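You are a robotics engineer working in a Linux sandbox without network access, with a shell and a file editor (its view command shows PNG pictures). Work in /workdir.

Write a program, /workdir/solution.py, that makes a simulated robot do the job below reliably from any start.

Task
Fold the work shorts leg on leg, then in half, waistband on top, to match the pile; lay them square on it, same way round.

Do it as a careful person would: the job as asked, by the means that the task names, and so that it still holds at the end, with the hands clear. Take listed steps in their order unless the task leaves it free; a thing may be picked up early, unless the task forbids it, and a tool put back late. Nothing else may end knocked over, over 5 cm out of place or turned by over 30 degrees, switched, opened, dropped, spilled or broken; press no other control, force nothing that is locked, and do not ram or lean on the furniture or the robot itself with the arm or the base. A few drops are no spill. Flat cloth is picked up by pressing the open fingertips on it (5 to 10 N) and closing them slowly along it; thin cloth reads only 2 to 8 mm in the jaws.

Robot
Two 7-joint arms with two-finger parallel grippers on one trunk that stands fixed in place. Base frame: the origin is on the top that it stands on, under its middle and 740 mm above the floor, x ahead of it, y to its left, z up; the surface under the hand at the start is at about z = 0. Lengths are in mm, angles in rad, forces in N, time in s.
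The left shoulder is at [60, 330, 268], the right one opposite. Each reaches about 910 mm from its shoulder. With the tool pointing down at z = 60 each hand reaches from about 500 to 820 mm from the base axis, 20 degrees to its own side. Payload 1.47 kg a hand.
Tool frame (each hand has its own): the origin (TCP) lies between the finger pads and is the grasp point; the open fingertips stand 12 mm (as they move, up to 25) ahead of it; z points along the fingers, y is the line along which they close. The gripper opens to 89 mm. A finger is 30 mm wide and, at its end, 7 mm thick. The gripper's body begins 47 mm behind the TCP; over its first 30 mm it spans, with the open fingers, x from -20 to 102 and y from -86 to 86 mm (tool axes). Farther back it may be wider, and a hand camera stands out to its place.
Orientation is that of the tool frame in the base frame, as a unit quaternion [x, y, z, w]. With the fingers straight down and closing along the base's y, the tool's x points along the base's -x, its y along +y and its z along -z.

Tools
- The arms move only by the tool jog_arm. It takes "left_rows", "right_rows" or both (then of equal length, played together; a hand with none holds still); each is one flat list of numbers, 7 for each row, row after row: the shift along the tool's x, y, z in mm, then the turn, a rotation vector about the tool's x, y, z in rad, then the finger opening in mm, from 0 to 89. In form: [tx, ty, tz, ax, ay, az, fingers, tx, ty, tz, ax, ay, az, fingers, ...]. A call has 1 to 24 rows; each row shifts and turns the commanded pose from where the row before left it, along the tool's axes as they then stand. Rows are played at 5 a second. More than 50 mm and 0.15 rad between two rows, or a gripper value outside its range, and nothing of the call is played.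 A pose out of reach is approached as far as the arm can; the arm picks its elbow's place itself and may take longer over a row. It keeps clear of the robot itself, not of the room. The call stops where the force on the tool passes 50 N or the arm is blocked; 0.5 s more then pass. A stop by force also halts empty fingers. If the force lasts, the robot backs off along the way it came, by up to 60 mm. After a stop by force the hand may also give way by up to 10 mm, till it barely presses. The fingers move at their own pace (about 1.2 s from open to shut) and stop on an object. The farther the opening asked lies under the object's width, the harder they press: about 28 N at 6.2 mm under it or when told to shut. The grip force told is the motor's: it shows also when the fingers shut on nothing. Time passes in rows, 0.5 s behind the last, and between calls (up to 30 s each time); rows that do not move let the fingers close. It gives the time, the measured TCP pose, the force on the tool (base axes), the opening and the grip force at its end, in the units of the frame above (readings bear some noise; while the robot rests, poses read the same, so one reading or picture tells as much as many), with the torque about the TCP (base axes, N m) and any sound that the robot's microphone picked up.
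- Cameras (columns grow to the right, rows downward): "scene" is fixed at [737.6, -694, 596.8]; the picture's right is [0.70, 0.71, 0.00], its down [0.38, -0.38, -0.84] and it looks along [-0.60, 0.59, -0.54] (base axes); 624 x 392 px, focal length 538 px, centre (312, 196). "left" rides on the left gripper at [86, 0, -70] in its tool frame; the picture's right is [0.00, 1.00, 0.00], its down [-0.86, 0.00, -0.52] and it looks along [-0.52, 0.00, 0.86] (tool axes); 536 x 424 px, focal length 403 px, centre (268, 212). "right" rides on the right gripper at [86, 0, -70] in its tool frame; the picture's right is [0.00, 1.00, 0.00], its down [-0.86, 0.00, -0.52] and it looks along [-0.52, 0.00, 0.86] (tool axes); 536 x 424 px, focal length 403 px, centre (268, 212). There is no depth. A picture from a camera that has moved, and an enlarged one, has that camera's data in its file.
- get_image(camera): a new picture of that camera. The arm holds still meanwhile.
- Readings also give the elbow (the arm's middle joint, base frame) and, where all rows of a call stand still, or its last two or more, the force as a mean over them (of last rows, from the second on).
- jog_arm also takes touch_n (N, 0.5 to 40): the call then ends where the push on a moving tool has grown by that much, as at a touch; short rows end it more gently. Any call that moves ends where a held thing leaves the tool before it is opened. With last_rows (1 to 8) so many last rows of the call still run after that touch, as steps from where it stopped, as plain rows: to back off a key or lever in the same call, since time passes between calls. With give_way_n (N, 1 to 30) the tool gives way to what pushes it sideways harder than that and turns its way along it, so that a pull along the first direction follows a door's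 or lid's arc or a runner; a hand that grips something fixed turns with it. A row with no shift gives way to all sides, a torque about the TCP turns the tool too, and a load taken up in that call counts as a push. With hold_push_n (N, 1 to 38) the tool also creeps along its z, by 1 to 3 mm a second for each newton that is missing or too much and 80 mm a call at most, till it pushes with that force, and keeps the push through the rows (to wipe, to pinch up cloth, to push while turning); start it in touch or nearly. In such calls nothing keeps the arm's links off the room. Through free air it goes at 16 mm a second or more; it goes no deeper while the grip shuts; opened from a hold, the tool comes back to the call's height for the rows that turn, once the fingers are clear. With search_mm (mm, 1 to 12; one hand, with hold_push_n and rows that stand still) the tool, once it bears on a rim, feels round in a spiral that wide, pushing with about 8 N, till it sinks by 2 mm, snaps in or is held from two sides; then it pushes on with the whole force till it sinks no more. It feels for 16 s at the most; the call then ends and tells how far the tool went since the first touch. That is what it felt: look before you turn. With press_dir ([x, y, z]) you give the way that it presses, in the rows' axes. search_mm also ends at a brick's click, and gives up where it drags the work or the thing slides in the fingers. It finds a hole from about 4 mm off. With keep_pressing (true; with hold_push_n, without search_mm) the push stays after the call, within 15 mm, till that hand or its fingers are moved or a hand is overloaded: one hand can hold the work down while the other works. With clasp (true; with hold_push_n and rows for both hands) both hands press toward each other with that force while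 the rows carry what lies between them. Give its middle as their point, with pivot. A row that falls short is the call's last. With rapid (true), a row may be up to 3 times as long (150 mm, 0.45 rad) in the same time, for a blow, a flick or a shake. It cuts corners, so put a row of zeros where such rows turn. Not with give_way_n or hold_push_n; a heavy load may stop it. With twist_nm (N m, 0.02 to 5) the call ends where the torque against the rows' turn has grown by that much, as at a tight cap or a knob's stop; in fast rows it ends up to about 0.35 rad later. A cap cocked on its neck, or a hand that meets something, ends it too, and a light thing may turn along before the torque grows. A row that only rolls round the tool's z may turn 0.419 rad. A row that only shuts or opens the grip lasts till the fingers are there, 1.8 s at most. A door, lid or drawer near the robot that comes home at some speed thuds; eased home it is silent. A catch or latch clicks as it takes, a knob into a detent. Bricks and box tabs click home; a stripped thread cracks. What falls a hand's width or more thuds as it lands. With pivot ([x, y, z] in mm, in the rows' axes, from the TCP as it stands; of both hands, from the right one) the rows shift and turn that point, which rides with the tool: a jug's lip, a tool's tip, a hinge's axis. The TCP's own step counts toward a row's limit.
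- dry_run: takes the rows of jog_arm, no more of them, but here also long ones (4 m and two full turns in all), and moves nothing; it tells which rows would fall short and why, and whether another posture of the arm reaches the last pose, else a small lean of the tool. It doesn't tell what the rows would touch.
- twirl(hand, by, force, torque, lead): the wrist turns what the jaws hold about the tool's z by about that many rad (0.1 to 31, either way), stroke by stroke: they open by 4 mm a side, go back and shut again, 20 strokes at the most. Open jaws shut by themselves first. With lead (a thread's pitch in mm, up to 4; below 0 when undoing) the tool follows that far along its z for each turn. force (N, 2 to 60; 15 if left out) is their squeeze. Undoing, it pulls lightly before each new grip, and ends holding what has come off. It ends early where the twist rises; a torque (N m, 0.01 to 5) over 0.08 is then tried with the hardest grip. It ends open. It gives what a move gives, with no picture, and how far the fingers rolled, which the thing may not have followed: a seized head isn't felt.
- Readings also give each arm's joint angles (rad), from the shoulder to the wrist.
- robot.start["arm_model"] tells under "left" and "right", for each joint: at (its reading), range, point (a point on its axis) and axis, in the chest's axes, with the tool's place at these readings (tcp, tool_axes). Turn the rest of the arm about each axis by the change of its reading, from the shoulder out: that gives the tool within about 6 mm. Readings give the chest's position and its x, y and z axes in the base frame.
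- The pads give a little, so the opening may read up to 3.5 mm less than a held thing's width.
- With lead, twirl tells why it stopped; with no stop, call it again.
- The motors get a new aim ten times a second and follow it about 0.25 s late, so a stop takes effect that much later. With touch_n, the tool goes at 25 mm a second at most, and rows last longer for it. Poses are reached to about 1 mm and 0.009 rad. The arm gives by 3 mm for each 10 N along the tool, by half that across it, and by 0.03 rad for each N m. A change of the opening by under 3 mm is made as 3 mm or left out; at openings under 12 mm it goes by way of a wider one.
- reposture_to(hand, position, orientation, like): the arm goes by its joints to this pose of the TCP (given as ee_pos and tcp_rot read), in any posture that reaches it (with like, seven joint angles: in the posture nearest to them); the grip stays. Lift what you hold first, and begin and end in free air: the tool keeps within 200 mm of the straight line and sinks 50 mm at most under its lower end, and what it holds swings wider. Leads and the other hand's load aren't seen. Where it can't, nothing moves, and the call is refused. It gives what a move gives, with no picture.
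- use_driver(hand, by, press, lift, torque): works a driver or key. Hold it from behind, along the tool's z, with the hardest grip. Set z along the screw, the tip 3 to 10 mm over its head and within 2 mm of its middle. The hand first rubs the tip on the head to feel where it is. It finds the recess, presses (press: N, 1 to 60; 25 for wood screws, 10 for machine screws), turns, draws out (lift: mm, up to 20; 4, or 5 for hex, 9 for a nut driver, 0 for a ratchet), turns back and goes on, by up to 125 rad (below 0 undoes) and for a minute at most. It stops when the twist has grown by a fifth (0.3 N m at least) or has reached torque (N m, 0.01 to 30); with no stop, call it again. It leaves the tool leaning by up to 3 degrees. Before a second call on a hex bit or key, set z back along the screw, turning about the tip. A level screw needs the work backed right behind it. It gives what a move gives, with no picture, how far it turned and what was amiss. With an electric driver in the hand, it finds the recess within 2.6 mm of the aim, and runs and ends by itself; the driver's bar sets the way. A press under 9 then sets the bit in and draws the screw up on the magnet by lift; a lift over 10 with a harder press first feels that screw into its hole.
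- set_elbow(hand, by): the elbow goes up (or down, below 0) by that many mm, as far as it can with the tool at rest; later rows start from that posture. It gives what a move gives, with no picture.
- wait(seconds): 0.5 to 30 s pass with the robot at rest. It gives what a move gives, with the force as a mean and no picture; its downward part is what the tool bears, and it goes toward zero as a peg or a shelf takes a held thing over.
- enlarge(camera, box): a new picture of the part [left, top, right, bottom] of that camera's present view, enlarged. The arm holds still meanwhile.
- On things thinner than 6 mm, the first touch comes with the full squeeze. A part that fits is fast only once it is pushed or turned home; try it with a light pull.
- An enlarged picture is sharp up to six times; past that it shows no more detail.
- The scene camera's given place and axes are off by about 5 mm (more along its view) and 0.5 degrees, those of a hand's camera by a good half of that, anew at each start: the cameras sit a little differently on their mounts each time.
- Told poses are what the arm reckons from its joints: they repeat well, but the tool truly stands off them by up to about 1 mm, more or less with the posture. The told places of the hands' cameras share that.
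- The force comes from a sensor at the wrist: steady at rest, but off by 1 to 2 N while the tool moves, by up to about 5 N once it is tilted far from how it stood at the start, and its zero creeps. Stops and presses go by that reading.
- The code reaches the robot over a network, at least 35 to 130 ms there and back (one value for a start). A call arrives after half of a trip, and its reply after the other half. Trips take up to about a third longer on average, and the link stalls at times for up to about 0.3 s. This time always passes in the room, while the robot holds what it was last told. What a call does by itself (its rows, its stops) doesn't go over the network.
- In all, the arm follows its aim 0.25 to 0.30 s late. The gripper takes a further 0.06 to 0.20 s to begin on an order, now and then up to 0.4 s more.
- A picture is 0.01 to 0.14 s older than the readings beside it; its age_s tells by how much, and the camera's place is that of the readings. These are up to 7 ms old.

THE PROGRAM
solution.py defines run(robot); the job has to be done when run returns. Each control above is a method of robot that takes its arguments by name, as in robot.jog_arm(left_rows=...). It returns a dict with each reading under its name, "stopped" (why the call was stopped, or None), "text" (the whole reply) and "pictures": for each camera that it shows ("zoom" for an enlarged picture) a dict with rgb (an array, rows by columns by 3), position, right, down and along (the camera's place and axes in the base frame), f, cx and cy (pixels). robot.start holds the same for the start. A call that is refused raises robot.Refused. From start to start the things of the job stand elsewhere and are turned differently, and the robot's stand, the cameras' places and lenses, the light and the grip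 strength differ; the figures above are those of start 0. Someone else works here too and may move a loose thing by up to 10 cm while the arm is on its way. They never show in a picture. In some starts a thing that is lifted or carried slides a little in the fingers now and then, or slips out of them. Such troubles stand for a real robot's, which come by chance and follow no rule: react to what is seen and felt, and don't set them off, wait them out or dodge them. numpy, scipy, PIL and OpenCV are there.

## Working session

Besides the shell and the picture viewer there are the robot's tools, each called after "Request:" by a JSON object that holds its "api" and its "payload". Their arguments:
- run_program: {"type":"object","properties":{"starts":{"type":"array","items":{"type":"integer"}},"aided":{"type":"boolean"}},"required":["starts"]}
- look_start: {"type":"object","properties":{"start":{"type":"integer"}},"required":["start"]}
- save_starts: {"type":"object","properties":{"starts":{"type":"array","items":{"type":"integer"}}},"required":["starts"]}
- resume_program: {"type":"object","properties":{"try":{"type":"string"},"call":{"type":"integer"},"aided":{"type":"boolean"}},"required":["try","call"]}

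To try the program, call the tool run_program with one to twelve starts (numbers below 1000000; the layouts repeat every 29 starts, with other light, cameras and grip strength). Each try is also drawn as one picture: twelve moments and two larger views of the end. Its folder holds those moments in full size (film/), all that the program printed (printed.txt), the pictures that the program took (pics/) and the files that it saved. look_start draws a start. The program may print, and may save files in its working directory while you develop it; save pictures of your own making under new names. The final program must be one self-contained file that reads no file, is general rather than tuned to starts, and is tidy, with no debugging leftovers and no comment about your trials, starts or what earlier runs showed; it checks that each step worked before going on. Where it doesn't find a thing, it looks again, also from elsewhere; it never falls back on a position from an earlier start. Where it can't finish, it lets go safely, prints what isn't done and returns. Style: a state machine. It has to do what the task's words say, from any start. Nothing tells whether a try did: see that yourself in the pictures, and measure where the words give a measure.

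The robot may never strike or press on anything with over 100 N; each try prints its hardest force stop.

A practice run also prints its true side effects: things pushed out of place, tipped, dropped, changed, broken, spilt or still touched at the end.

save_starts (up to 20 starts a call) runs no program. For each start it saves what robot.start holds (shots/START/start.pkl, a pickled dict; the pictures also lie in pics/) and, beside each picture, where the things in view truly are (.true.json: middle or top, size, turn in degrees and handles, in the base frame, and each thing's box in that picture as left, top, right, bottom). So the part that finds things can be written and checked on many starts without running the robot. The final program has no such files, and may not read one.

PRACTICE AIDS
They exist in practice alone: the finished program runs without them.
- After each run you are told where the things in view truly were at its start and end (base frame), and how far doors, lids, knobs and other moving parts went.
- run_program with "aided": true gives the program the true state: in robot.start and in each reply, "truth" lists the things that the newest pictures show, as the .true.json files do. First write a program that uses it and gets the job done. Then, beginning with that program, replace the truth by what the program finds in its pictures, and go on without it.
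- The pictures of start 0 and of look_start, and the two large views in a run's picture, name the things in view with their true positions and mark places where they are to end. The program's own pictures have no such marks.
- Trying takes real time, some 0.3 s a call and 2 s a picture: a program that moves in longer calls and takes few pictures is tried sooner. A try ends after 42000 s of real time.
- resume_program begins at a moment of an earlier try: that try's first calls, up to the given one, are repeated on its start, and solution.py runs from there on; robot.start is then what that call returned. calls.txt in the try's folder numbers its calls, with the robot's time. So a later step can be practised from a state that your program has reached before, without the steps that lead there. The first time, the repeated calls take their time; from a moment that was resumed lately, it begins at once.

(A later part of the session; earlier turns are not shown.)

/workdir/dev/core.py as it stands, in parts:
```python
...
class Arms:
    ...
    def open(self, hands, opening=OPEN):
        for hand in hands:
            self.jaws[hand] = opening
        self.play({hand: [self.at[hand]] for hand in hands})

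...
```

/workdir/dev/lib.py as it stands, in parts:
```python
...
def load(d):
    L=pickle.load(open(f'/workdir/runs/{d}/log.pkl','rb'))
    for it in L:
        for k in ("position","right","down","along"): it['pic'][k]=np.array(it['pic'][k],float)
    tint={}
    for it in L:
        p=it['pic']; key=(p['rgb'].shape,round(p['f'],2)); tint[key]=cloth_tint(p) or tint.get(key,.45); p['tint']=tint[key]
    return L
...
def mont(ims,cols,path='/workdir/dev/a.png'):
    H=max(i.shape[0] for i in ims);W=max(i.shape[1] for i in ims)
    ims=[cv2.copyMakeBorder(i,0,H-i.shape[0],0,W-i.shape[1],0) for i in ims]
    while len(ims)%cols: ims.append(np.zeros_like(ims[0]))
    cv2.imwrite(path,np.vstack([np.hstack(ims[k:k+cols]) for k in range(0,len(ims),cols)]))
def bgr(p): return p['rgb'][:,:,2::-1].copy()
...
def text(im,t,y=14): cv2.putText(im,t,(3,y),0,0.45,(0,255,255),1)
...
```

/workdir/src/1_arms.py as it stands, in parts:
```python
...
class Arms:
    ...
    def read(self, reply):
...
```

View /workdir/dev/a.png

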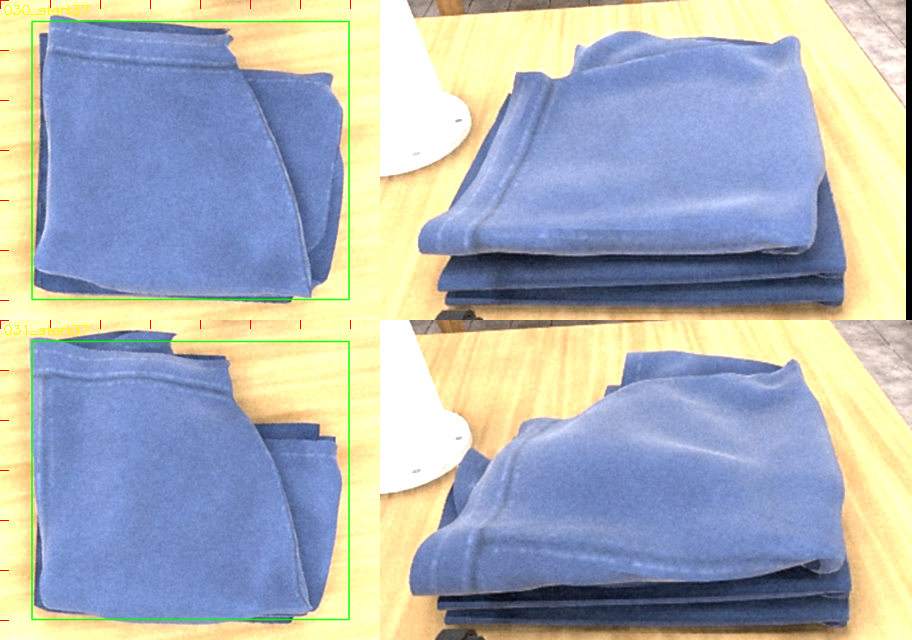

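```bash
cd /workdir && for d in runs/02[568]_* runs/03[01]_*; do o=$(sed -n '/^HALVE/,$p' $d/say.txt | grep -E "shut|laid #" | sed -E 's/ [lr]-?[0-9]+,-?[0-9]+,[0-9]+//g; s/#[0-9]+ t[0-9]+//' | tr '\n' ' '); [ -n "$o" ] && echo "${d#runs/} $o"; done; python3 - <<'E'
exec(open('/workdir/dev/lib.py').read())
ims=[]
for d in ['028_start29','028_start31','028_start33','028_start35','028_start37','026_start32','026_start38','026_start44']:
  L=load(d); k=[i for i,it in enumerate(L) if 'legs' in it.get('notes',{})][-1]
  for it in L[k+2:k+4]:
    im=np.clip(bgr(it['pic'])*1.7,0,255).astype(np.uint8)[:330,140:396]; im=cv2.resize(im,None,fx=.75,fy=.75,interpolation=cv2.INTER_AREA); text(im,d); ims.append(im)
mont(ims,8)
E
```

```text
025_start30   shut  w8.2 F7 w11.2 F8   laid  w7.6 F7 w7.3 F8 
025_start34   shut  w12.0 F8 w14.8 F8   laid  w8.1 F10 w7.3 F8 
026_start32   shut  w6.5 F8 w12.4 F7   laid  w5.6 F5 w11.2 F4 
026_start38   shut  w10.7 F6 w8.4 F7   laid  w9.6 F6 w7.2 F6 
026_start44   shut  w8.4 F8 w10.4 F8   laid  w7.2 F9 w8.7 F4 
028_start29   shut  w10.4 F6 w8.1 F7   laid  w9.6 F2 w7.5 F4 
028_start31   shut  w10.4 F7 w12.0 F7   laid  w10.4 F4 w11.2 F4 
028_start33   shut  w12.8 F6 w10.8 F8   laid  w12.0 F4 w10.0 F3 
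028_start35   shut  w9.2 F7 w12.8 F7   laid  w8.0 F4 w8.4 F5 
028_start37   shut  w9.9 F7 w11.2 F6   laid  w10.5 F3 w8.8 F5 
028_start41   shut  w10.8 F8 w10.8 F7   laid  w9.6 F8 w8.1 F7 
030_start37   shut  w8.2 F7 w7.5 F6   laid  w6.8 F2 w7.1 F6 
031_start37   shut  w11.9 F7 w8.8 F8   laid  w5.1 F1 w8.2 F7 
```

View /workdir/dev/a.png

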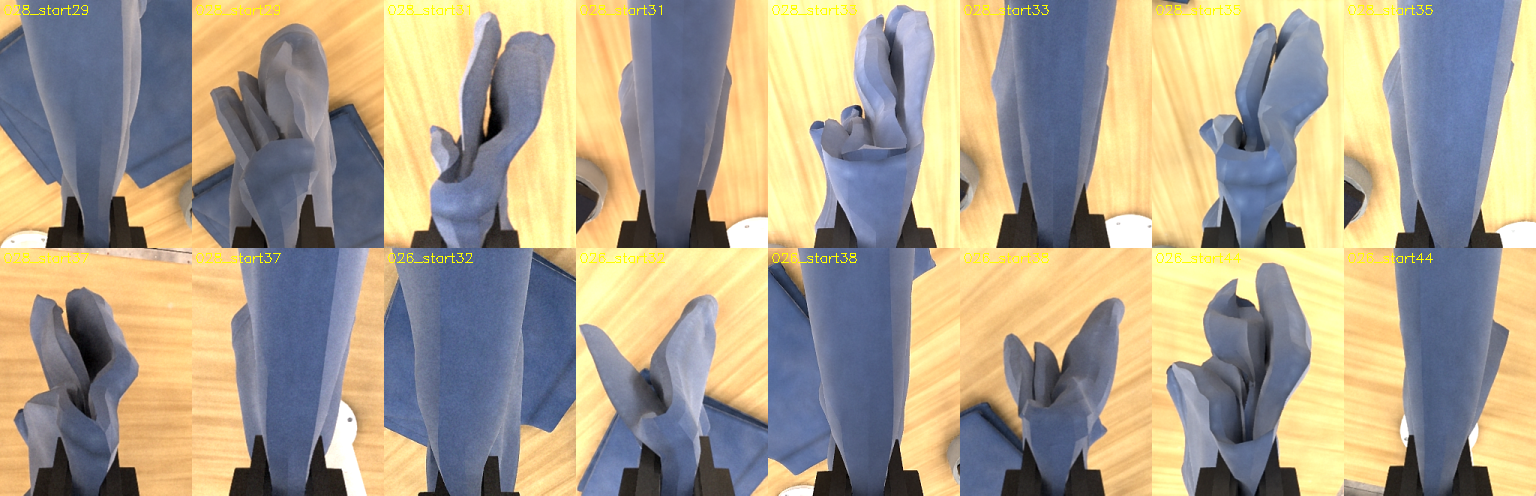

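```bash
cd /workdir && wc -l src/*.py
```

```text
  286 src/1_arms.py
  298 src/2_sight.py
  183 src/3_plan.py
  478 src/4_job.py
 1245 total
```

```bash
cd /workdir && cat src/4_job.py
```

```text
# ---------------------------------------------------------------- handling cloth

TOP = 880.0                      # the height of the hand that the shorts hang from
HIGH_VIEW, CLOSE_VIEW = 740.0, 560.0
CORNER_PINCH, DEEP_PINCH = 56.0, 74.0
LEGS_OFF = 24.0
WAIST_OFF = 15.0                 # a waistband farther than this from the pattern is tucked in or turned over


class Hands(Arms):
    """Looking, pinching, carrying and laying down."""

    def __init__(self, robot):
        super().__init__(robot)
        self.site = None
        self.tints = {hand: 0.43 for hand in HANDS}

    def picture(self, hand):
        picture = dict(self.robot.get_image(camera=hand)["pictures"][hand])
        picture.update({key: np.array(picture[key], float) for key in ("position", "right", "down", "along")})
        picture["tint"] = self.tints[hand] = cloth_tint(picture) or self.tints[hand]
        return picture

    def rise(self):
        low = [hand for hand in HANDS if self.at[hand][2] < 170.0]
        if low:
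            self.go({hand: [carrying(hand, raised(self.at[hand], 200.0), self.at[hand][3])] for hand in low})

    def look(self, points, height=HIGH_VIEW):
        """A picture from above that shows these points."""
        points = np.atleast_2d(points)
        shifts = np.stack(np.meshgrid(*[np.arange(-120.0, 121.0, 40.0)] * 2), -1).reshape(-1, 2)
        views = [(hand, looking(hand, points.mean(0) + shift, height), shift) for hand in HANDS for shift in shifts
                 if abs(bearing(hand, points.mean(0) + shift)) < 1.5]
        hand, p, _ = max(views, key=lambda v: min(view_margin(v[1], points), 0.07) - 1e-4 * norm(v[2])
                         - 2.0 * behind_robot(v[1], points)
                         - 0.3 * (norm(v[1][4:]) - CAMERA_TILT) - 2e-5 * radius(v[0], v[1]))
        self.rise()
        self.jaws = {side: OPEN for side in HANDS}
        self.travel({hand: p, other(hand): parked(other(hand))})
        return self.picture(hand)

    def touch(self, hands):
        drop = min(self.at[hand][2] for hand in hands) - 5.0
        self.go({hand: [moved(self.at[hand], (0.0, 0.0, -drop))] for hand in hands}, step=5.0, touch_n=3.0)

    def pat(self, places):
        """Presses the cloth on the pile flat at these places."""
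        above = {hand: [carrying(hand, raised(p, PILE_TOP + 75.0), self.at[hand][3])] for hand, p in places.items()}
        self.must(above)
        self.touch(places)
        self.play({hand: [self.at[hand]] * 6 for hand in places}, hold_push_n=6.0)
        self.go(above, 20.0)

    def sweep(self, strokes):
        """Presses the fingertips on the cloth and closes them along it, from one opening to another."""
        self.touch(strokes)
        jaws = {hand: [wide] * 4 + [*np.linspace(wide, max(narrow, 14.0), 8)[1:], narrow, narrow]
                for hand, (wide, narrow) in strokes.items()}
        self.play({hand: [self.at[hand]] * len(jaws[hand]) for hand in strokes}, jaws=jaws, hold_push_n=7.0)
        self.jaws.update({hand: narrow for hand, (_, narrow) in strokes.items()})

    def pinch(self, grips, heads, opening, gaps=(), heap=0.0):
        """Pinches up the cloth; a hand for which gaps in it are listed draws those shut first."""
        def above(z, places):
            return {hand: [carrying(hand, raised(p, z + self.site.floor(p)), heads[hand])] for hand, p in places.items()}

        gaps = dict(gaps)
        first = {hand: gaps[hand][0][0] if hand in gaps else p for hand, p in grips.items()}
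        self.rise()
        self.jaws.update({hand: OPEN if hand in gaps else opening for hand in grips})
        self.travel({hand: above(150.0 + heap, first)[hand][0] if hand in grips else parked(hand) for hand in HANDS})
        self.must(above(52.0 + heap, first))
        for hand, places in gaps.items():
            for place, gap in places:
                if self.jaws[hand] < OPEN:
                    self.set_jaws([hand], OPEN)
                    self.must(above(50.0, {hand: place}))
                self.sweep({hand: (OPEN, OPEN - gap)})
                self.go(above(42.0, {hand: place}))
                self.must(above(50.0, {hand: place}))
            self.set_jaws([hand], opening)
        self.sweep({hand: (self.jaws[hand], 0.0) for hand in grips})
        self.confirm_hold(grips)

    def pair(self, middle, turn, span, z, wish=(0.0, 0.0)):
        """Both hands' poses round middle; they turn along with the cloth between them."""
        return {hand: carrying(hand, raised(middle + SIDE[hand] * unit(turn) * span / 2, z),
                               self.at[hand][3] + turn - course(self.at), wish) for hand in HANDS}

    def follow(self, pairs, step=40.0):
        self.must({hand: [p[hand] for p in pairs] for hand in HANDS}, step)

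    def middle(self):
        return (self.at["left"][:2] + self.at["right"][:2]) / 2

    def lift(self, z, drift):
        """Raises both hands to z, moving them by drift on the way."""
        self.follow([self.pair(self.middle() + share ** 2 * drift, course(self.at), norm(self.span()),
                               self.at["left"][2] + share * (z - self.at["left"][2]))
                     for share in (0.25, 0.5, 0.75, 1.0)], 30.0)

    def carry(self, middle, turn, span, z):
        start = np.array([*self.middle(), course(self.at), norm(self.span()), self.at["left"][2]])
        stations = np.linspace(start, [*middle, turn, span, z], 7)[1:]
        for s in stations[:-1]:
            s[:2] = self.site.passing_place(s[:2], unit(s[2]) * s[3] / 2)
        self.follow([self.pair(s[:2], *s[2:]) for s in stations])

    def tighten(self, widest, pull):
        """Draws the hands apart till the cloth pulls with that force, or they are that far apart."""
        def part(by):
            shift = self.span() / norm(self.span()) * by / 2
            return {hand: [moved(self.at[hand], SIDE[hand] * shift)] for hand in HANDS}

        self.wait(0.5)
        slack = min(self.tension(), 3.0)
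        self.go(part(lack(norm(self.span()), widest)), step=5.0, touch_n=3.0)
        for _ in range(4):
            missing = pull - self.tension() + slack
            by = min(np.clip(1.5 * missing, -12.0, 12.0), widest - norm(self.span()))
            if abs(by) < 3.0:
                break
            self.go(part(by), step=5.0)

    def lay(self, lane, ends, hang, run, lead=90.0, floor=0.0, lean=0.0):
        """Lowers the cloth, which hangs that deep, while drawing it run mm along the lane; lets go at its origin.
        Over the first lead mm only its end trails, so that it can't tuck under."""
        at = {hand: lane(0.0, ends[hand]) for hand in HANDS}
        middle, turn, span = (at["left"] + at["right"]) / 2, course(at), norm(self.span())
        low = max(floor, *(self.site.floor(p) for p in at.values())) + 34.0
        back, z = -unit(lane.turn), floor + hang

        def station(behind, height):
            wish = back * lean * np.clip(1.0 - behind / 200.0, 0.0, 1.0)
            return self.pair(middle + back * behind, turn, span, height, wish)

        self.carry(middle + back * run, turn, span, z + 55.0)
        self.wait(0.6)
        slope = np.linspace((run - lead, z - 0.55 * lead), (40.0, max(z - run + 0.45 * lead + 25.0, low + 35.0)), 5)
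        self.follow([station(run, z)] + [station(*s) for s in slope] + [station(30.0, low + 25.0)], 25.0)
        self.follow([station(12.0, low + 3.0), station(0.0, low)], 10.0)
        self.let_go()

    def let_go(self):
        hands = sorted(self.holding)
        self.set_jaws(hands, 44.0)
        self.go({hand: [moved(self.at[hand], (0.0, 0.0, 15.0) - 25.0 * axes_of(self.at[hand])[:, 2])] for hand in hands}, 15.0)
        self.rise()

    def put_down(self):
        """Lowers what a single hand holds on the table, lets go and parks both hands."""
        if len(self.holding) == 1:
            hand, = self.holding
            spot = self.site.hanging_spot()
            self.travel({hand: carrying(hand, raised(spot, max(self.at[hand][2], 200.0)), bearing(hand, spot))})
            self.must({hand: [carrying(hand, raised(spot, 120.0), bearing(hand, spot))]}, 25.0)
        if self.holding:
            self.let_go()
        self.rise()
        self.travel({hand: parked(hand) for hand in HANDS})

    def take(self, grips, lane, ends, run, opening, gaps=()):
        """Pinches the cloth with both hands, turned so that they can go on along that lane."""
        stations = [grips] + [{hand: lane(along, ends[hand]) for hand in HANDS} for along in (-run, 0.0)]
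        self.pinch(grips, {hand: self.site.head_for(hand, stations) for hand in HANDS}, opening, gaps)

    def find_low_corner(self, holder, swing):
        """Lets the shorts hang from the holder, and looks at their end from the side with the other hand."""
        taker, spot = other(holder), self.site.hanging_spot()
        head = bearing(holder, spot)
        self.jaws[taker] = OPEN
        if self.at[holder][2] < 400.0:
            self.must({holder: [carrying(holder, raised(self.at[holder], 420.0), self.at[holder][3])]})
        self.travel({holder: carrying(holder, raised(spot - 30.0 * unit(head), TOP), head),
                     taker: facing(taker, raised(spot, 250.0), 420.0, swing)})
        self.wait(1.5)
        pictures = [self.picture(taker)]
        end = hanging_end(pictures[0])
        aim = pictures[0]["position"] + 420.0 * end[0] if end else raised(spot, 420.0)
        for side in (1.0, -1.0, 0.0, 1.0, -1.0, 0.0, 1.0):
            point = raised(aim + side * 35.0 * pictures[0]["right"], np.clip(aim[2], 170.0, 420.0) + side * 20.0)
            self.must({taker: [facing(taker, point, 400.0, swing)]})
            pictures = pictures[-2:] + [self.picture(taker)]
            corners = [lowest_corner(main, [p for p in pictures if p is not main]) for main in pictures[:0:-1]]
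            corners = [c for c in corners if c is not None and norm(c[:2] - spot) < 230.0]
            if len(corners) == 2 and (norm(corners[0] - corners[1]) < 30.0):
                return np.mean(corners, 0)
        if not corners:
            raise Setback("no low corner is seen")
        return corners[0]

    def grab(self, hand, point):
        """Takes a hanging corner: the open jaws pass under its tip and rise round it."""
        at = facing(hand, point, 0.0)
        forward = raised(at[4:] / norm(at[4:]), 0.0)
        at[:3] = point + 32.0 * forward
        self.jaws[hand] = OPEN
        self.must({hand: [moved(at, (0.0, 0.0, -45.0) - 130.0 * forward)]})
        self.must({hand: [moved(at, (0.0, 0.0, -38.0) - 15.0 * forward), at]}, 25.0)
        self.set_jaws([hand], 0.0)
        self.confirm_hold([hand])

    def beside(self, span, heights):
        """Poses side by side over the table."""
        spot = self.site.hanging_spot()
        return {hand: carrying(hand, raised(spot + (20.0, SIDE[hand] * span / 2), heights[hand]), SIDE[hand] * QUARTER)
                for hand in HANDS}

    def change_over(self):
        """Raises the lower hand past the upper one, so that cloth which is draped over its corner falls off."""
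        lower = min(HANDS, key=lambda hand: self.at[hand][2])
        rise = np.clip(norm(self.span()) - 400.0, 0.0, 170.0)
        goals = self.beside(250.0, {lower: 600.0 + rise, other(lower): 600.0})
        halfway = {hand: (self.at[hand] + goals[hand]) / 2 for hand in HANDS}
        for hand, p in halfway.items():
            halfway[hand] = carrying(hand, p[:3] + (0.0, SIDE[hand] * (40.0 + 0.3 * rise), 0.0), p[3], p[4:])
        self.follow([halfway, goals])


# ---------------------------------------------------------------- the job

class Job:
    """The state machine: each state is a method that returns the next one."""

    VISITS = 14

    def __init__(self, robot):
        self.robot, self.hands = robot, Hands(robot)
        self.site = self.lane = self.pictures = self.shorts = self.hidden = self.unknown = self.waist = None
        self.grabs, self.spreads, self.lifted = 0, 0, False
        self.setbacks = Counter()

    def run(self):
        state, visits = self.survey, Counter()
        while state:
            visits[state] += 1
            if visits[state] > self.VISITS:
                return self.give_up(state.__name__)
            try:
                state = state()
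            except (Setback, self.robot.Refused) as trouble:
                print("%s: %s" % (state.__name__, trouble))
                self.setbacks[state.__name__] += 1
                if self.lane:
                    self.site.failed.append(self.lane)
                state = self.recover

    def cloth_in(self, blue):
        """Notes which cells show the shorts, and which ones can't tell."""
        covered = (blue > WOOD_BLUE) & (blue < CLOTH_BLUE) & (self.site.table > 10.0)
        self.hidden = np.isnan(blue) | ndimage.binary_opening(covered, iterations=6)
        self.unknown = self.hidden | (self.site.off_pile < 6.0)
        cloth = (blue > CLOTH_BLUE) & ~self.unknown & (self.site.table > -40.0) & (norm(CELLS) > 70.0)
        labels, _ = ndimage.label(ndimage.binary_opening(cloth, iterations=2))
        cores = np.unique(labels[depth_in(cloth) > 24.0])
        self.shorts = np.isin(labels, cores[cores > 0])

    def view(self, points, height=HIGH_VIEW):
        """Looks at the shorts round these points, from further places till their edges there are seen."""
        wanted = np.any([norm(CELLS - point) < 70.0 for point in points], 0)
        blue, self.hidden = np.full(CELLS.shape[:2], np.nan), np.ones(CELLS.shape[:2], bool)
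        self.pictures = []
        for _ in range(3):
            self.pictures.append(self.hands.look(points, height))
            seen = plan_view(self.pictures[-1:], 6.0)
            blue = np.where(self.hidden & ~np.isnan(seen), seen, blue)
            self.cloth_in(blue)
            hidden = largest(ndimage.binary_dilation(self.shorts, iterations=2) & self.hidden & wanted)
            if hidden.sum() < 20:
                break
            points = CELLS[hidden][::10]
        if not self.shorts.any():
            raise Setback("the shorts are not where they were laid")

    def survey(self):
        """Finds the table, the pile and the shorts."""
        hands = self.hands
        hands.rise()
        hands.jaws = {hand: OPEN for hand in HANDS}
        hands.travel({hand: looking(hand, np.array([390.0, SIDE[hand] * 390.0]), HIGH_VIEW) for hand in HANDS})
        pictures = [hands.picture(hand) for hand in HANDS] + [hands.look(np.array([(90.0, 0.0), (560.0, 0.0)]))]
        blue = plan_view(pictures, 25.0)
        wood = np.fmin.reduce([plan_view([p], 0.0) for p in pictures]) < WOOD_BLUE
        table = hull(largest(ndimage.binary_opening(wood | (blue > CLOTH_BLUE), iterations=4)))
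        pile, share = find_pile((blue > CLOTH_BLUE) & table)
        if self.site is None:
            if share < 0.6:
                raise Setback("the pile is not found")
            self.site = hands.site = Site(table, pile)
        elif share > 0.6:
            self.site.set_pile(pile)
        self.cloth_in(blue)
        return self.pick

    def pick(self):
        """Pinches a part of the shorts that juts out."""
        if self.shorts.any():
            spots, middle = CELLS[abs(depth_in(self.shorts) - 22.0) < 2.0], CELLS[self.shorts].mean(0)
        elif self.lifted:
            # Shorts that don't show beside the pile lie on it: its hem corner and its middle are tried in turn.
            spots = self.site.pile(*(([250.0], [170.0]), ([140.0], [130.0]))[self.setbacks["pick"] % 2])
            middle = self.site.pile.origin
        else:
            raise Setback("the shorts are not found")
        costs = {hand: 4.0 * self.site.pinch_cost(hand, spots) - norm(spots - middle)
                 + 0.5 * lack(520.0, radius(hand, spots)) for hand in HANDS}
        hand = min(HANDS, key=lambda h: costs[h].min())
        spot = spots[np.argmin(costs[hand])]
        out = bearing(hand, spot)
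        head = out + wrap(angle_of(spot - middle) + QUARTER - out, np.pi)
        self.hands.pinch({hand: spot}, {hand: head}, CORNER_PINCH, heap=45.0)
        self.grabs, self.spreads, self.lifted = 0, 0, True
        return self.hang

    def hang(self):
        """Takes the lowest corner of the hanging shorts; in the end each hand has one."""
        hands = self.hands
        holder, = hands.holding
        corner = hands.find_low_corner(holder, (0.0, -0.3, 0.2)[self.setbacks["hang"] % 3])
        length = norm(hands.at[holder][:3] - corner)
        hands.grab(other(holder), corner)
        self.grabs += 1
        hands.change_over()
        if self.grabs > 1 and length > 560.0 or self.grabs > 3 and length > 450.0:
            hands.follow([hands.beside(min(0.75 * length, 500.0), dict.fromkeys(HANDS, 550.0))])
            hands.tighten(min(0.85 * length, 540.0), 3.0)
            return self.lay_by_hems
        hands.set_jaws([holder], 70.0)
        return self.hang

    def lay_by_hems(self):
        """Draws the shorts down by their outer hem corners, so that the waist comes to lie flat."""
        span = norm(self.hands.span())
        self.lane = self.site.hem_lane(span)
        self.hands.lay(self.lane, {hand: SIDE[hand] * span / 2 for hand in HANDS}, LENGTH - 28.0, HEM_RUN, lead=180.0)
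        self.spreads += 1
        self.view(self.lane([-290, -290, -290, -170, -170, 0], [-200, 0, 200, -250, 250, 0]))
        self.waist, off = find_waist(self.shorts, self.unknown, self.lane.turn + np.pi)
        band = band_shows(self.pictures, self.waist, (-150.0, 0.0, 150.0), 10.0)
        if band.all() and off < 1.6 * WAIST_OFF:
            return self.lay_by_waist
        square = abs(wrap(self.waist.turn + QUARTER - self.lane.turn)) < 0.4
        trails = square and self.lane.local(self.waist.origin)[0] < -150.0
        return self.take_hems if trails and (band.sum() > 1 or off < 3 * WAIST_OFF) else self.pick

    def lay_by_waist(self):
        """Lifts the shorts by the waist's corners and draws them down, so that the legs come to lie flat."""
        hands, site = self.hands, self.site
        grips = self.share_out(*waist_grips(self.shorts, self.waist))
        self.lane = site.waist_lane()
        hands.take(grips, self.lane, {hand: -SIDE[hand] * WAIST for hand in HANDS}, WAIST_RUN, CORNER_PINCH)
        hands.lift(480.0, 0.7 * (CELLS[self.shorts].mean(0) - hands.middle()))
        hands.tighten(2 * WAIST + 40.0, 9.0)
        span = norm(hands.span())
        hands.lay(self.lane, {hand: -SIDE[hand] * span / 2 for hand in HANDS}, LENGTH - INSET, WAIST_RUN)
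        self.view(self.lane([25, 25, 25, -250, -460, -460], [-190, 0, 190, 0, -90, 90]))
        self.waist, off = find_waist(self.shorts, self.unknown, self.lane.turn)
        if off < WAIST_OFF and seam_grips(self.shorts, self.unknown, self.waist):
            return self.fold_legs
        site.failed.append(self.lane)
        return self.take_hems

    def share_out(self, a, b):
        """Which hand takes which of the two grips."""
        left, right = min((a, b), (b, a), key=lambda pair: self.site.pair_cost(*pair))
        if self.site.pair_cost(left, right) > 130.0:
            raise Setback("the corners are out of reach")
        return {"left": left, "right": right}

    def take_hems(self):
        """Takes the outer hem corners again, if the shorts didn't come to lie as they should."""
        hands, waist = self.hands, self.waist
        if self.spreads > 2:
            return self.pick
        reach = np.clip(waist.local(CELLS[self.shorts])[:, 1].max(), 200.0, LENGTH)
        self.view(waist([-HEM, HEM, -HEM, HEM], [reach, reach, reach - 120.0, reach - 120.0]))
        shorts = self.shorts & (self.site.table > 0.0)
        a, b = (corner_grip(shorts, unit(waist.turn + QUARTER + side * 0.9)) for side in (1, -1))
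        if norm(a - b) < 420.0:
            return self.pick
        hands.take(self.share_out(a, b), self.site.hem_lane(540.0), {hand: SIDE[hand] * 270.0 for hand in HANDS},
                   HEM_RUN, CORNER_PINCH)
        hands.lift(400.0, 0.5 * (CELLS[self.shorts].mean(0) - hands.middle()))
        hands.carry(self.site.hanging_spot() + (30.0, 0.0), QUARTER, min(norm(a - b) - 15.0, 480.0), 530.0)
        hands.tighten(540.0, 4.0)
        return self.lay_by_hems

    def fold_legs(self):
        """Lifts the shorts by their centre seam, so that leg hangs on leg, and draws them down."""
        waist, gaps = seam_grips(self.shorts, self.unknown, self.waist)
        hems, plans = gaps[-1][0], []
        for hand in HANDS:
            grips = {hand: waist, other(hand): hems}
            lane, cost = self.site.legs_lane(hand)
            plans.append((cost + 1.5 * self.site.pair_cost(grips["left"], grips["right"]), hand, grips, lane))
        _, hand, grips, self.lane = min(plans, key=lambda plan: plan[0])
        span = norm(waist - hems)
        ends = {hand: SEAM_INSET - LENGTH / 2, other(hand): SEAM_INSET - LENGTH / 2 + span}
        self.hands.take(grips, self.lane, ends, HEM + 15.0, DEEP_PINCH, {other(hand): gaps})
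        self.hands.lift(HEM + 70.0, np.zeros(2))
        self.hands.tighten(span + 15.0, 3.0)
        self.hands.lay(self.lane, ends, HEM, HEM + 15.0, lean=0.4)
        return self.halve

    def halve(self):
        """Lifts the folded legs by their middle, so that they hang in half, and draws them down on the pile."""
        site, hands = self.site, self.hands
        self.refind_pile()
        self.view(self.lane(IN_JAWS - PATTERN[:, 0], PATTERN[:, 1] - LENGTH / 2), CLOSE_VIEW + 60.0)
        guess = Frame(self.lane(IN_JAWS, -LENGTH / 2), self.lane.turn + np.pi)
        legs, off, hems = find_legs(self.shorts, self.unknown, guess)
        if off > LEGS_OFF:
            raise Setback("the legs don't lie on each other")
        # A slightly slanted fold brings the hems out as far as they are on the pile.
        slant = np.clip((PIECE_WIDTH - hems) / (2 * (LENGTH - FOLD)), 0.02, 0.065)
        grips = {hand: legs(out, -FOLD - slant * (out - HEM / 2)) for hand, out in FOLD_GRIPS.items()}
        lane = Frame(site.pile(6.0, 18.0 + slant * HEM / 2), site.pile.turn - QUARTER - slant)
        hands.take(grips, lane, FOLD_GRIPS, FOLD, DEEP_PINCH)
        hands.lift(FOLD + 70.0, np.zeros(2))
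        hands.tighten(norm(grips["left"] - grips["right"]) + 6.0, 2.0)
        hands.lay(lane, FOLD_GRIPS, FOLD - 10.0, FOLD - 5.0, floor=PILE_TOP, lean=0.4)
        return self.smooth

    def smooth(self):
        """Pats the fold flat where the hands held it."""
        self.hands.pat({"right": self.site.pile(18.0, 32.0), "left": self.site.pile(250.0, 32.0)})
        return self.check

    def refind_pile(self):
        near = self.site.pile(*PIECE.mean(0))
        pile, share = find_pile(plan_view([self.hands.look(self.site.pile(*PIECE.T), CLOSE_VIEW)], 28.0) > CLOTH_BLUE, near)
        if share > 0.6:
            self.site.set_pile(pile)

    def check(self):
        """Sees that nothing sticks out over the pile, and that the waistband shows on top where the pile's does."""
        pile = self.site.pile
        picture = self.hands.look(pile(*PIECE.T), CLOSE_VIEW)
        cloth = ndimage.binary_opening(plan_view([picture], PILE_TOP + 15.0) > CLOTH_BLUE, iterations=2)
        cells = pile.local(CELLS[largest(cloth & (self.site.off_pile < 60.0))])
        if (abs(cells - PILE_MIDDLE) - PILE_SIZE / 2).max(initial=0.0) > 15.0:
            raise Setback("the shorts stick out over the pile")
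        if band_shows([picture], Frame(pile(0.0, PIECE[-1, 1]), pile.turn + np.pi), (-40.0, -95.0, -150.0), 50.0).sum() < 2:
            raise Setback("the waistband doesn't show on top")
        return self.finish

    def finish(self):
        self.hands.put_down()
        print("Done: the shorts lie folded on the pile.")

    def recover(self):
        """Goes on from what the hands still hold."""
        hands = self.hands
        hands.wait(0.5)
        if len(hands.holding) == 2:
            hands.change_over()
            hands.set_jaws(["left"], 70.0)
        free = [hand for hand in HANDS if hand not in hands.holding]
        hands.set_jaws(free, OPEN)
        hands.rise()
        hands.travel({hand: parked(hand) for hand in free})
        if self.setbacks["hang"] % 4 == 3:
            hands.put_down()
            self.setbacks["hang"] += 1
        return self.hang if hands.holding else self.survey

    def give_up(self, step):
        with suppress(Setback, self.robot.Refused):
            self.hands.put_down()
        self.hands.set_jaws(HANDS, OPEN)
        print("Not done: the shorts are not folded on the pile; the step '%s' kept failing." % step)


def run(robot):
    Job(robot).run()
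```

```bash
cd /workdir && cat src/1_arms.py
```

```text
"""Folds the work shorts leg on leg, then in half, and lays them square on the pile.

Every step looks from above, pinches the cloth, lets it hang and draws it down flat.
Lengths are in mm and angles in rad, in the base frame.
"""
from collections import Counter
from contextlib import suppress

import cv2
import numpy as np
from scipy import ndimage
from scipy.spatial.transform import Rotation

HANDS = ("left", "right")
SIDE = {"left": 1.0, "right": -1.0}
SHOULDER = {"left": np.array([60.0, 330.0, 268.0]), "right": np.array([60.0, -330.0, 268.0])}
UPPER_ARM, FOREARM, HAND_LENGTH, WRIST_OFFSET = 298.0, 351.0, 246.0, 76.0
CAMERA_AT = np.array([86.0, 0.0, -70.0])
CAMERA_TILT = 0.544
OPEN = 89.0
SWING_ROWS = 6                   # speeding up over one swing of the hanging cloth leaves it still
QUARTER = np.pi / 2
LEANS = np.stack(np.meshgrid(*[np.arange(-1.4, 1.41, 0.04)] * 2), -1).reshape(-1, 2)
LEANS = LEANS[np.hypot(*LEANS.T) < 1.41]


class Setback(Exception):
    """A step did not work; the job goes on from the state that the shorts are in."""


def unit(angle):
    return np.stack([np.cos(angle), np.sin(angle)], -1)


def angle_of(v):
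    return np.arctan2(v[..., 1], v[..., 0])


def wrap(angle, period=2 * np.pi):
    return (angle + period / 2) % period - period / 2


def norm(v):
    return np.linalg.norm(v, axis=-1)


def lack(value, least):
    return np.maximum(least - value, 0.0)


def raised(points, z):
    points = np.asarray(points, float)[..., :2]
    return np.concatenate([points, np.broadcast_to(z, points.shape[:-1])[..., None]], -1)


def other(hand):
    return HANDS[1 - HANDS.index(hand)]


# ---------------------------------------------------------------- poses

def pose(point, head, lean=(0.0, 0.0)):
    """A hand's pose: TCP, bearing of the camera's side, and lean of the fingers from plumb."""
    return np.array([*point, head, *lean], float)


def axes_of(p):
    lean = Rotation.from_rotvec([p[5], -p[4], 0.0])
    return (lean * Rotation.from_rotvec([0.0, 0.0, p[3]])).as_matrix() @ np.diag([1.0, -1.0, -1.0])


def bearing(hand, point):
    return angle_of(np.asarray(point)[..., :2] - SHOULDER[hand][:2])


def radius(hand, point):
    return norm(np.asarray(point)[..., :2] - SHOULDER[hand][:2])


def wrist(hand, point, lean):
    """The back of the hand and the forearm's end, from the shoulder."""
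    size = norm(lean)
    fingers = raised(lean * np.sinc(size / np.pi)[..., None], -np.cos(size))
    back = point - SHOULDER[hand] - HAND_LENGTH * fingers
    aside = back - np.sum(back * fingers, -1, keepdims=True) * fingers
    return back, back - WRIST_OFFSET * aside / (norm(aside)[..., None] + 1e-6)


def stretch(hand, point, lean):
    return norm(wrist(hand, point, lean)[1])


def skeleton(hand, point, lean):
    """Points along the arm, with its elbow up."""
    back, end = wrist(hand, point, lean)
    far = np.clip(norm(end), 100.0, UPPER_ARM + FOREARM - 1.0)
    rise = np.arctan2(end[..., 2], norm(end[..., :2]))
    rise = rise + np.arccos((far ** 2 + UPPER_ARM ** 2 - FOREARM ** 2) / (2 * far * UPPER_ARM))
    elbow = UPPER_ARM * raised(unit(angle_of(end)) * np.cos(rise)[..., None], np.sin(rise))
    joints = [0 * end, elbow, end, back, point - SHOULDER[hand]]
    parts = [a + (b - a) * s for a, b, n in zip(joints, joints[1:], (4, 6, 1, 4)) for s in np.arange(1, n + 1) / n]
    return np.stack(parts, -2) + SHOULDER[hand]


def clearance(left, right, leans=(np.zeros(2), np.zeros(2))):
    """The least distance between the two arms' middle lines."""
    a, b = skeleton("left", left, leans[0]), skeleton("right", right, leans[1])
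    return norm(a[..., :, None, :] - b[..., None, :, :]).min((-1, -2))


def carrying(hand, point, head, wish=(0.0, 0.0)):
    """The pose at point whose lean is nearest to wish among those that keep the arm bent and the hand off the robot."""
    leans, point = np.vstack([wish, LEANS]), np.asarray(point, float)
    back, end = wrist(hand, point, leans)
    body = np.linspace(point, back + SHOULDER[hand], 4)[1:]
    near = lack(norm(body - SHOULDER[hand]), 172.0) + lack(norm(body - SHOULDER[other(hand)]), 220.0 if point[2] > 70.0 else 180.0)
    cost = norm(leans - wish) + 0.03 * (lack(626.0, norm(end)) + lack(norm(end), 165.0)) + 0.08 * near.max(0)
    return pose(point, head, leans[np.argmin(cost)])


def looking(hand, target, height):
    """The pose whose camera looks down on target from that height."""
    head, far = bearing(hand, target), radius(hand, target)
    for out in np.arange(max(far, 300.0), 240.0, -15.0):
        p = pose((0, 0, 0), head, unit(head) * (CAMERA_TILT + np.arctan2(max(far - out, 0.0), height)))
        p[:3] = raised(SHOULDER[hand][:2] + unit(head) * out, height) - axes_of(p) @ CAMERA_AT
        if stretch(hand, p[:3], p[4:]) < 610.0:
            break
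    return p


def facing(hand, point, back, swing=0.0):
    """The pose whose camera, under the fingers, looks level at point from the hand's own side."""
    course = -SIDE[hand] * (1.8 + swing)
    p = pose((0, 0, 0), course + SIDE[hand] * np.pi, unit(course) * (QUARTER - CAMERA_TILT))
    p[:3] = point - raised(unit(course) * back, 0.0) - axes_of(p) @ CAMERA_AT
    return p


def parked(hand):
    return pose((250.0, SIDE[hand] * 610.0, 330.0), SIDE[hand] * 0.7)


def moved(p, shift):
    return p + np.append(shift, np.zeros(3))


def arc(hand, start, goal):
    """Poses from start to goal, swinging round the hand's shoulder."""
    way = np.linspace(start, goal, 7)
    swing = np.linspace(bearing(hand, start), bearing(hand, goal), 7)
    out = np.linspace(radius(hand, start), radius(hand, goal), 7)
    way[:, :2] = SHOULDER[hand][:2] + out[:, None] * unit(swing)
    way[1:-1] = [carrying(hand, p[:3], p[3], p[4:]) for p in way[1:-1]]
    return way


# ---------------------------------------------------------------- arms

class Arms:
    """Moves the hands through poses, and minds what they hold."""

    def __init__(self, robot):
        self.robot = robot
        self.at, self.jaws, self.holding = {}, {}, set()
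        for hand in HANDS:
            roll = SIDE[hand] * robot.start[hand + "_joint angles"][6]
            self.at[hand] = pose((0, 0, 0), bearing(hand, robot.start[hand + "_ee_pos"]) + roll)
            self.jaws[hand] = OPEN
        self.read(robot.start)

    def read(self, reply):
        self.reply = reply
        for hand in HANDS:
            axes = Rotation.from_quat(reply[hand + "_tcp_rot"]).as_matrix()
            lean = unit(angle_of(axes[:, 2])) * np.arctan2(norm(axes[:2, 2]), -axes[2, 2])
            plumb = Rotation.from_rotvec([lean[1], -lean[0], 0.0]).as_matrix().T @ axes
            head = self.at[hand][3]
            self.at[hand] = pose(reply[hand + "_ee_pos"], head + wrap(angle_of(plumb[:, 0]) - head), lean)
        lost = {hand for hand in self.holding if reply[hand + "_width"] < 0.4}
        if lost:
            self.holding -= lost
            raise Setback("the cloth left the %s hand" % " and the ".join(sorted(lost)))

    @staticmethod
    def rows(start, poses, jaws):
        rows = []
        for p, opening in zip(poses, jaws):
            back = axes_of(start).T
            rows += [*back @ (p[:3] - start[:3]), *Rotation.from_matrix(back @ axes_of(p)).as_rotvec(), opening]
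            start = p
        return [round(float(v), 5) for v in rows]

    def steps(self, ways, step):
        """Cuts ways, whose k-th poses are passed together, into rows."""
        tracks = {hand: np.vstack([self.at[hand], way]) for hand, way in ways.items()}
        legs = [np.diff(track, axis=0) for track in tracks.values()]
        cost = np.max([np.maximum(norm(d[:, :3]) / step, (abs(d[:, 3]) + norm(d[:, 4:])) / 0.145) for d in legs], 0)
        clock = np.append(0.0, np.cumsum(cost + 1e-6))
        speeds = np.ones(int(np.ceil(clock[-1])))
        if self.holding and len(speeds) > 3 and step > 20.0:
            speeds = np.convolve(speeds, np.ones(SWING_ROWS))
        ticks = clock[-1] * np.cumsum(speeds) / speeds.sum()
        return {hand: np.stack([np.interp(ticks, clock, c) for c in track.T], 1) for hand, track in tracks.items()}

    def play(self, paths, jaws=None, **options):
        """Plays the rows; tells whether all of them ran."""
        for first in range(0, len(next(iter(paths.values()))), 24):
            rows = {}
            for hand, path in paths.items():
                part = path[first:first + 24]
                start = path[first - 1] if first else self.at[hand]
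                rows[hand + "_rows"] = self.rows(start, part, jaws[hand] if jaws else [self.jaws[hand]] * len(part))
            heads = {hand: self.at[hand][3] for hand in paths}
            reply = self.robot.jog_arm(**rows, **options)
            ran = not reply["stopped"] and "out of reach" not in reply["text"]
            for hand, path in paths.items():
                goal = path[first:first + 24][-1][3]
                self.at[hand][3] = goal if ran else (goal + heads[hand]) / 2
            self.read(reply)
            if not ran:
                return False
        return True

    def go(self, ways, step=47.0, **options):
        return self.play(self.steps(ways, step), **options)

    def must(self, ways, step=47.0):
        """Goes the whole way, passing over rows that fall only a little short."""
        for _ in range(4):
            paths = self.steps(ways, step)
            if self.play(paths):
                return
            off = np.max([norm(path[:, :3] - self.at[hand][:3]) for hand, path in paths.items()], 0)
            if off[-1] < 25.0:
                return
            if off.min() > 30.0 or self.reply["stopped"]:
                break
            ways = {hand: path[min(np.argmin(off) + 2, len(path) - 1):] for hand, path in paths.items()}
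        raise Setback("a hand did not get to its place")

    def travel(self, goals):
        """Takes the hands to their goals: together, or in turn where they would meet."""
        for hand in set(goals) - self.holding:
            self.unwind(hand)
        ways = {hand: arc(hand, self.at[hand], goals.get(hand, self.at[hand])) for hand in HANDS}
        plans = [ways] + [{hand: np.pad(way, ((0, 6) if hand == first else (6, 0), (0, 0)), "edge")
                           for hand, way in ways.items()} for first in HANDS]

        def room(plan):
            left, right = plan["left"][1:-1], plan["right"][1:-1]
            return min(clearance(left[:, :3], right[:, :3], (left[:, 4:], right[:, 4:])).min(), 215.0)

        plan = max(plans, key=room)
        self.must({hand: plan[hand] for hand in goals})

    def unwind(self, hand):
        """Parks a free hand by its joints if its shoulder has twisted far round."""
        joints = self.reply[hand + "_joint angles"]
        if abs(joints[0] + SIDE[hand] * bearing(hand, self.at[hand])) > 1.4 and self.at[hand][2] > 110.0:
            p = parked(hand)
            like = [-SIDE[hand] * bearing(hand, p), -0.4, 0.0, 2.1, 0.0, 1.4, SIDE[hand] * (p[3] - bearing(hand, p))]
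            reply = self.robot.reposture_to(hand=hand, position=p[:3].tolist(), like=[float(v) for v in like],
                                            orientation=Rotation.from_matrix(axes_of(p)).as_quat().tolist())
            self.at[hand] = p
            self.read(reply)

    def wait(self, seconds):
        self.read(self.robot.wait(seconds=seconds))

    def set_jaws(self, hands, opening):
        self.holding -= set(hands)
        self.jaws.update({hand: opening for hand in hands})
        self.play({hand: [self.at[hand]] for hand in hands})

    def confirm_hold(self, hands):
        self.jaws.update({hand: 0.0 for hand in hands})
        self.holding |= set(hands)
        self.read(self.reply)

    def span(self):
        return self.at["left"][:3] - self.at["right"][:3]

    def tension(self):
        pull = np.subtract(self.reply["right_wrist_force"], self.reply["left_wrist_force"])
        return pull @ self.span() / norm(self.span()) / 2
```

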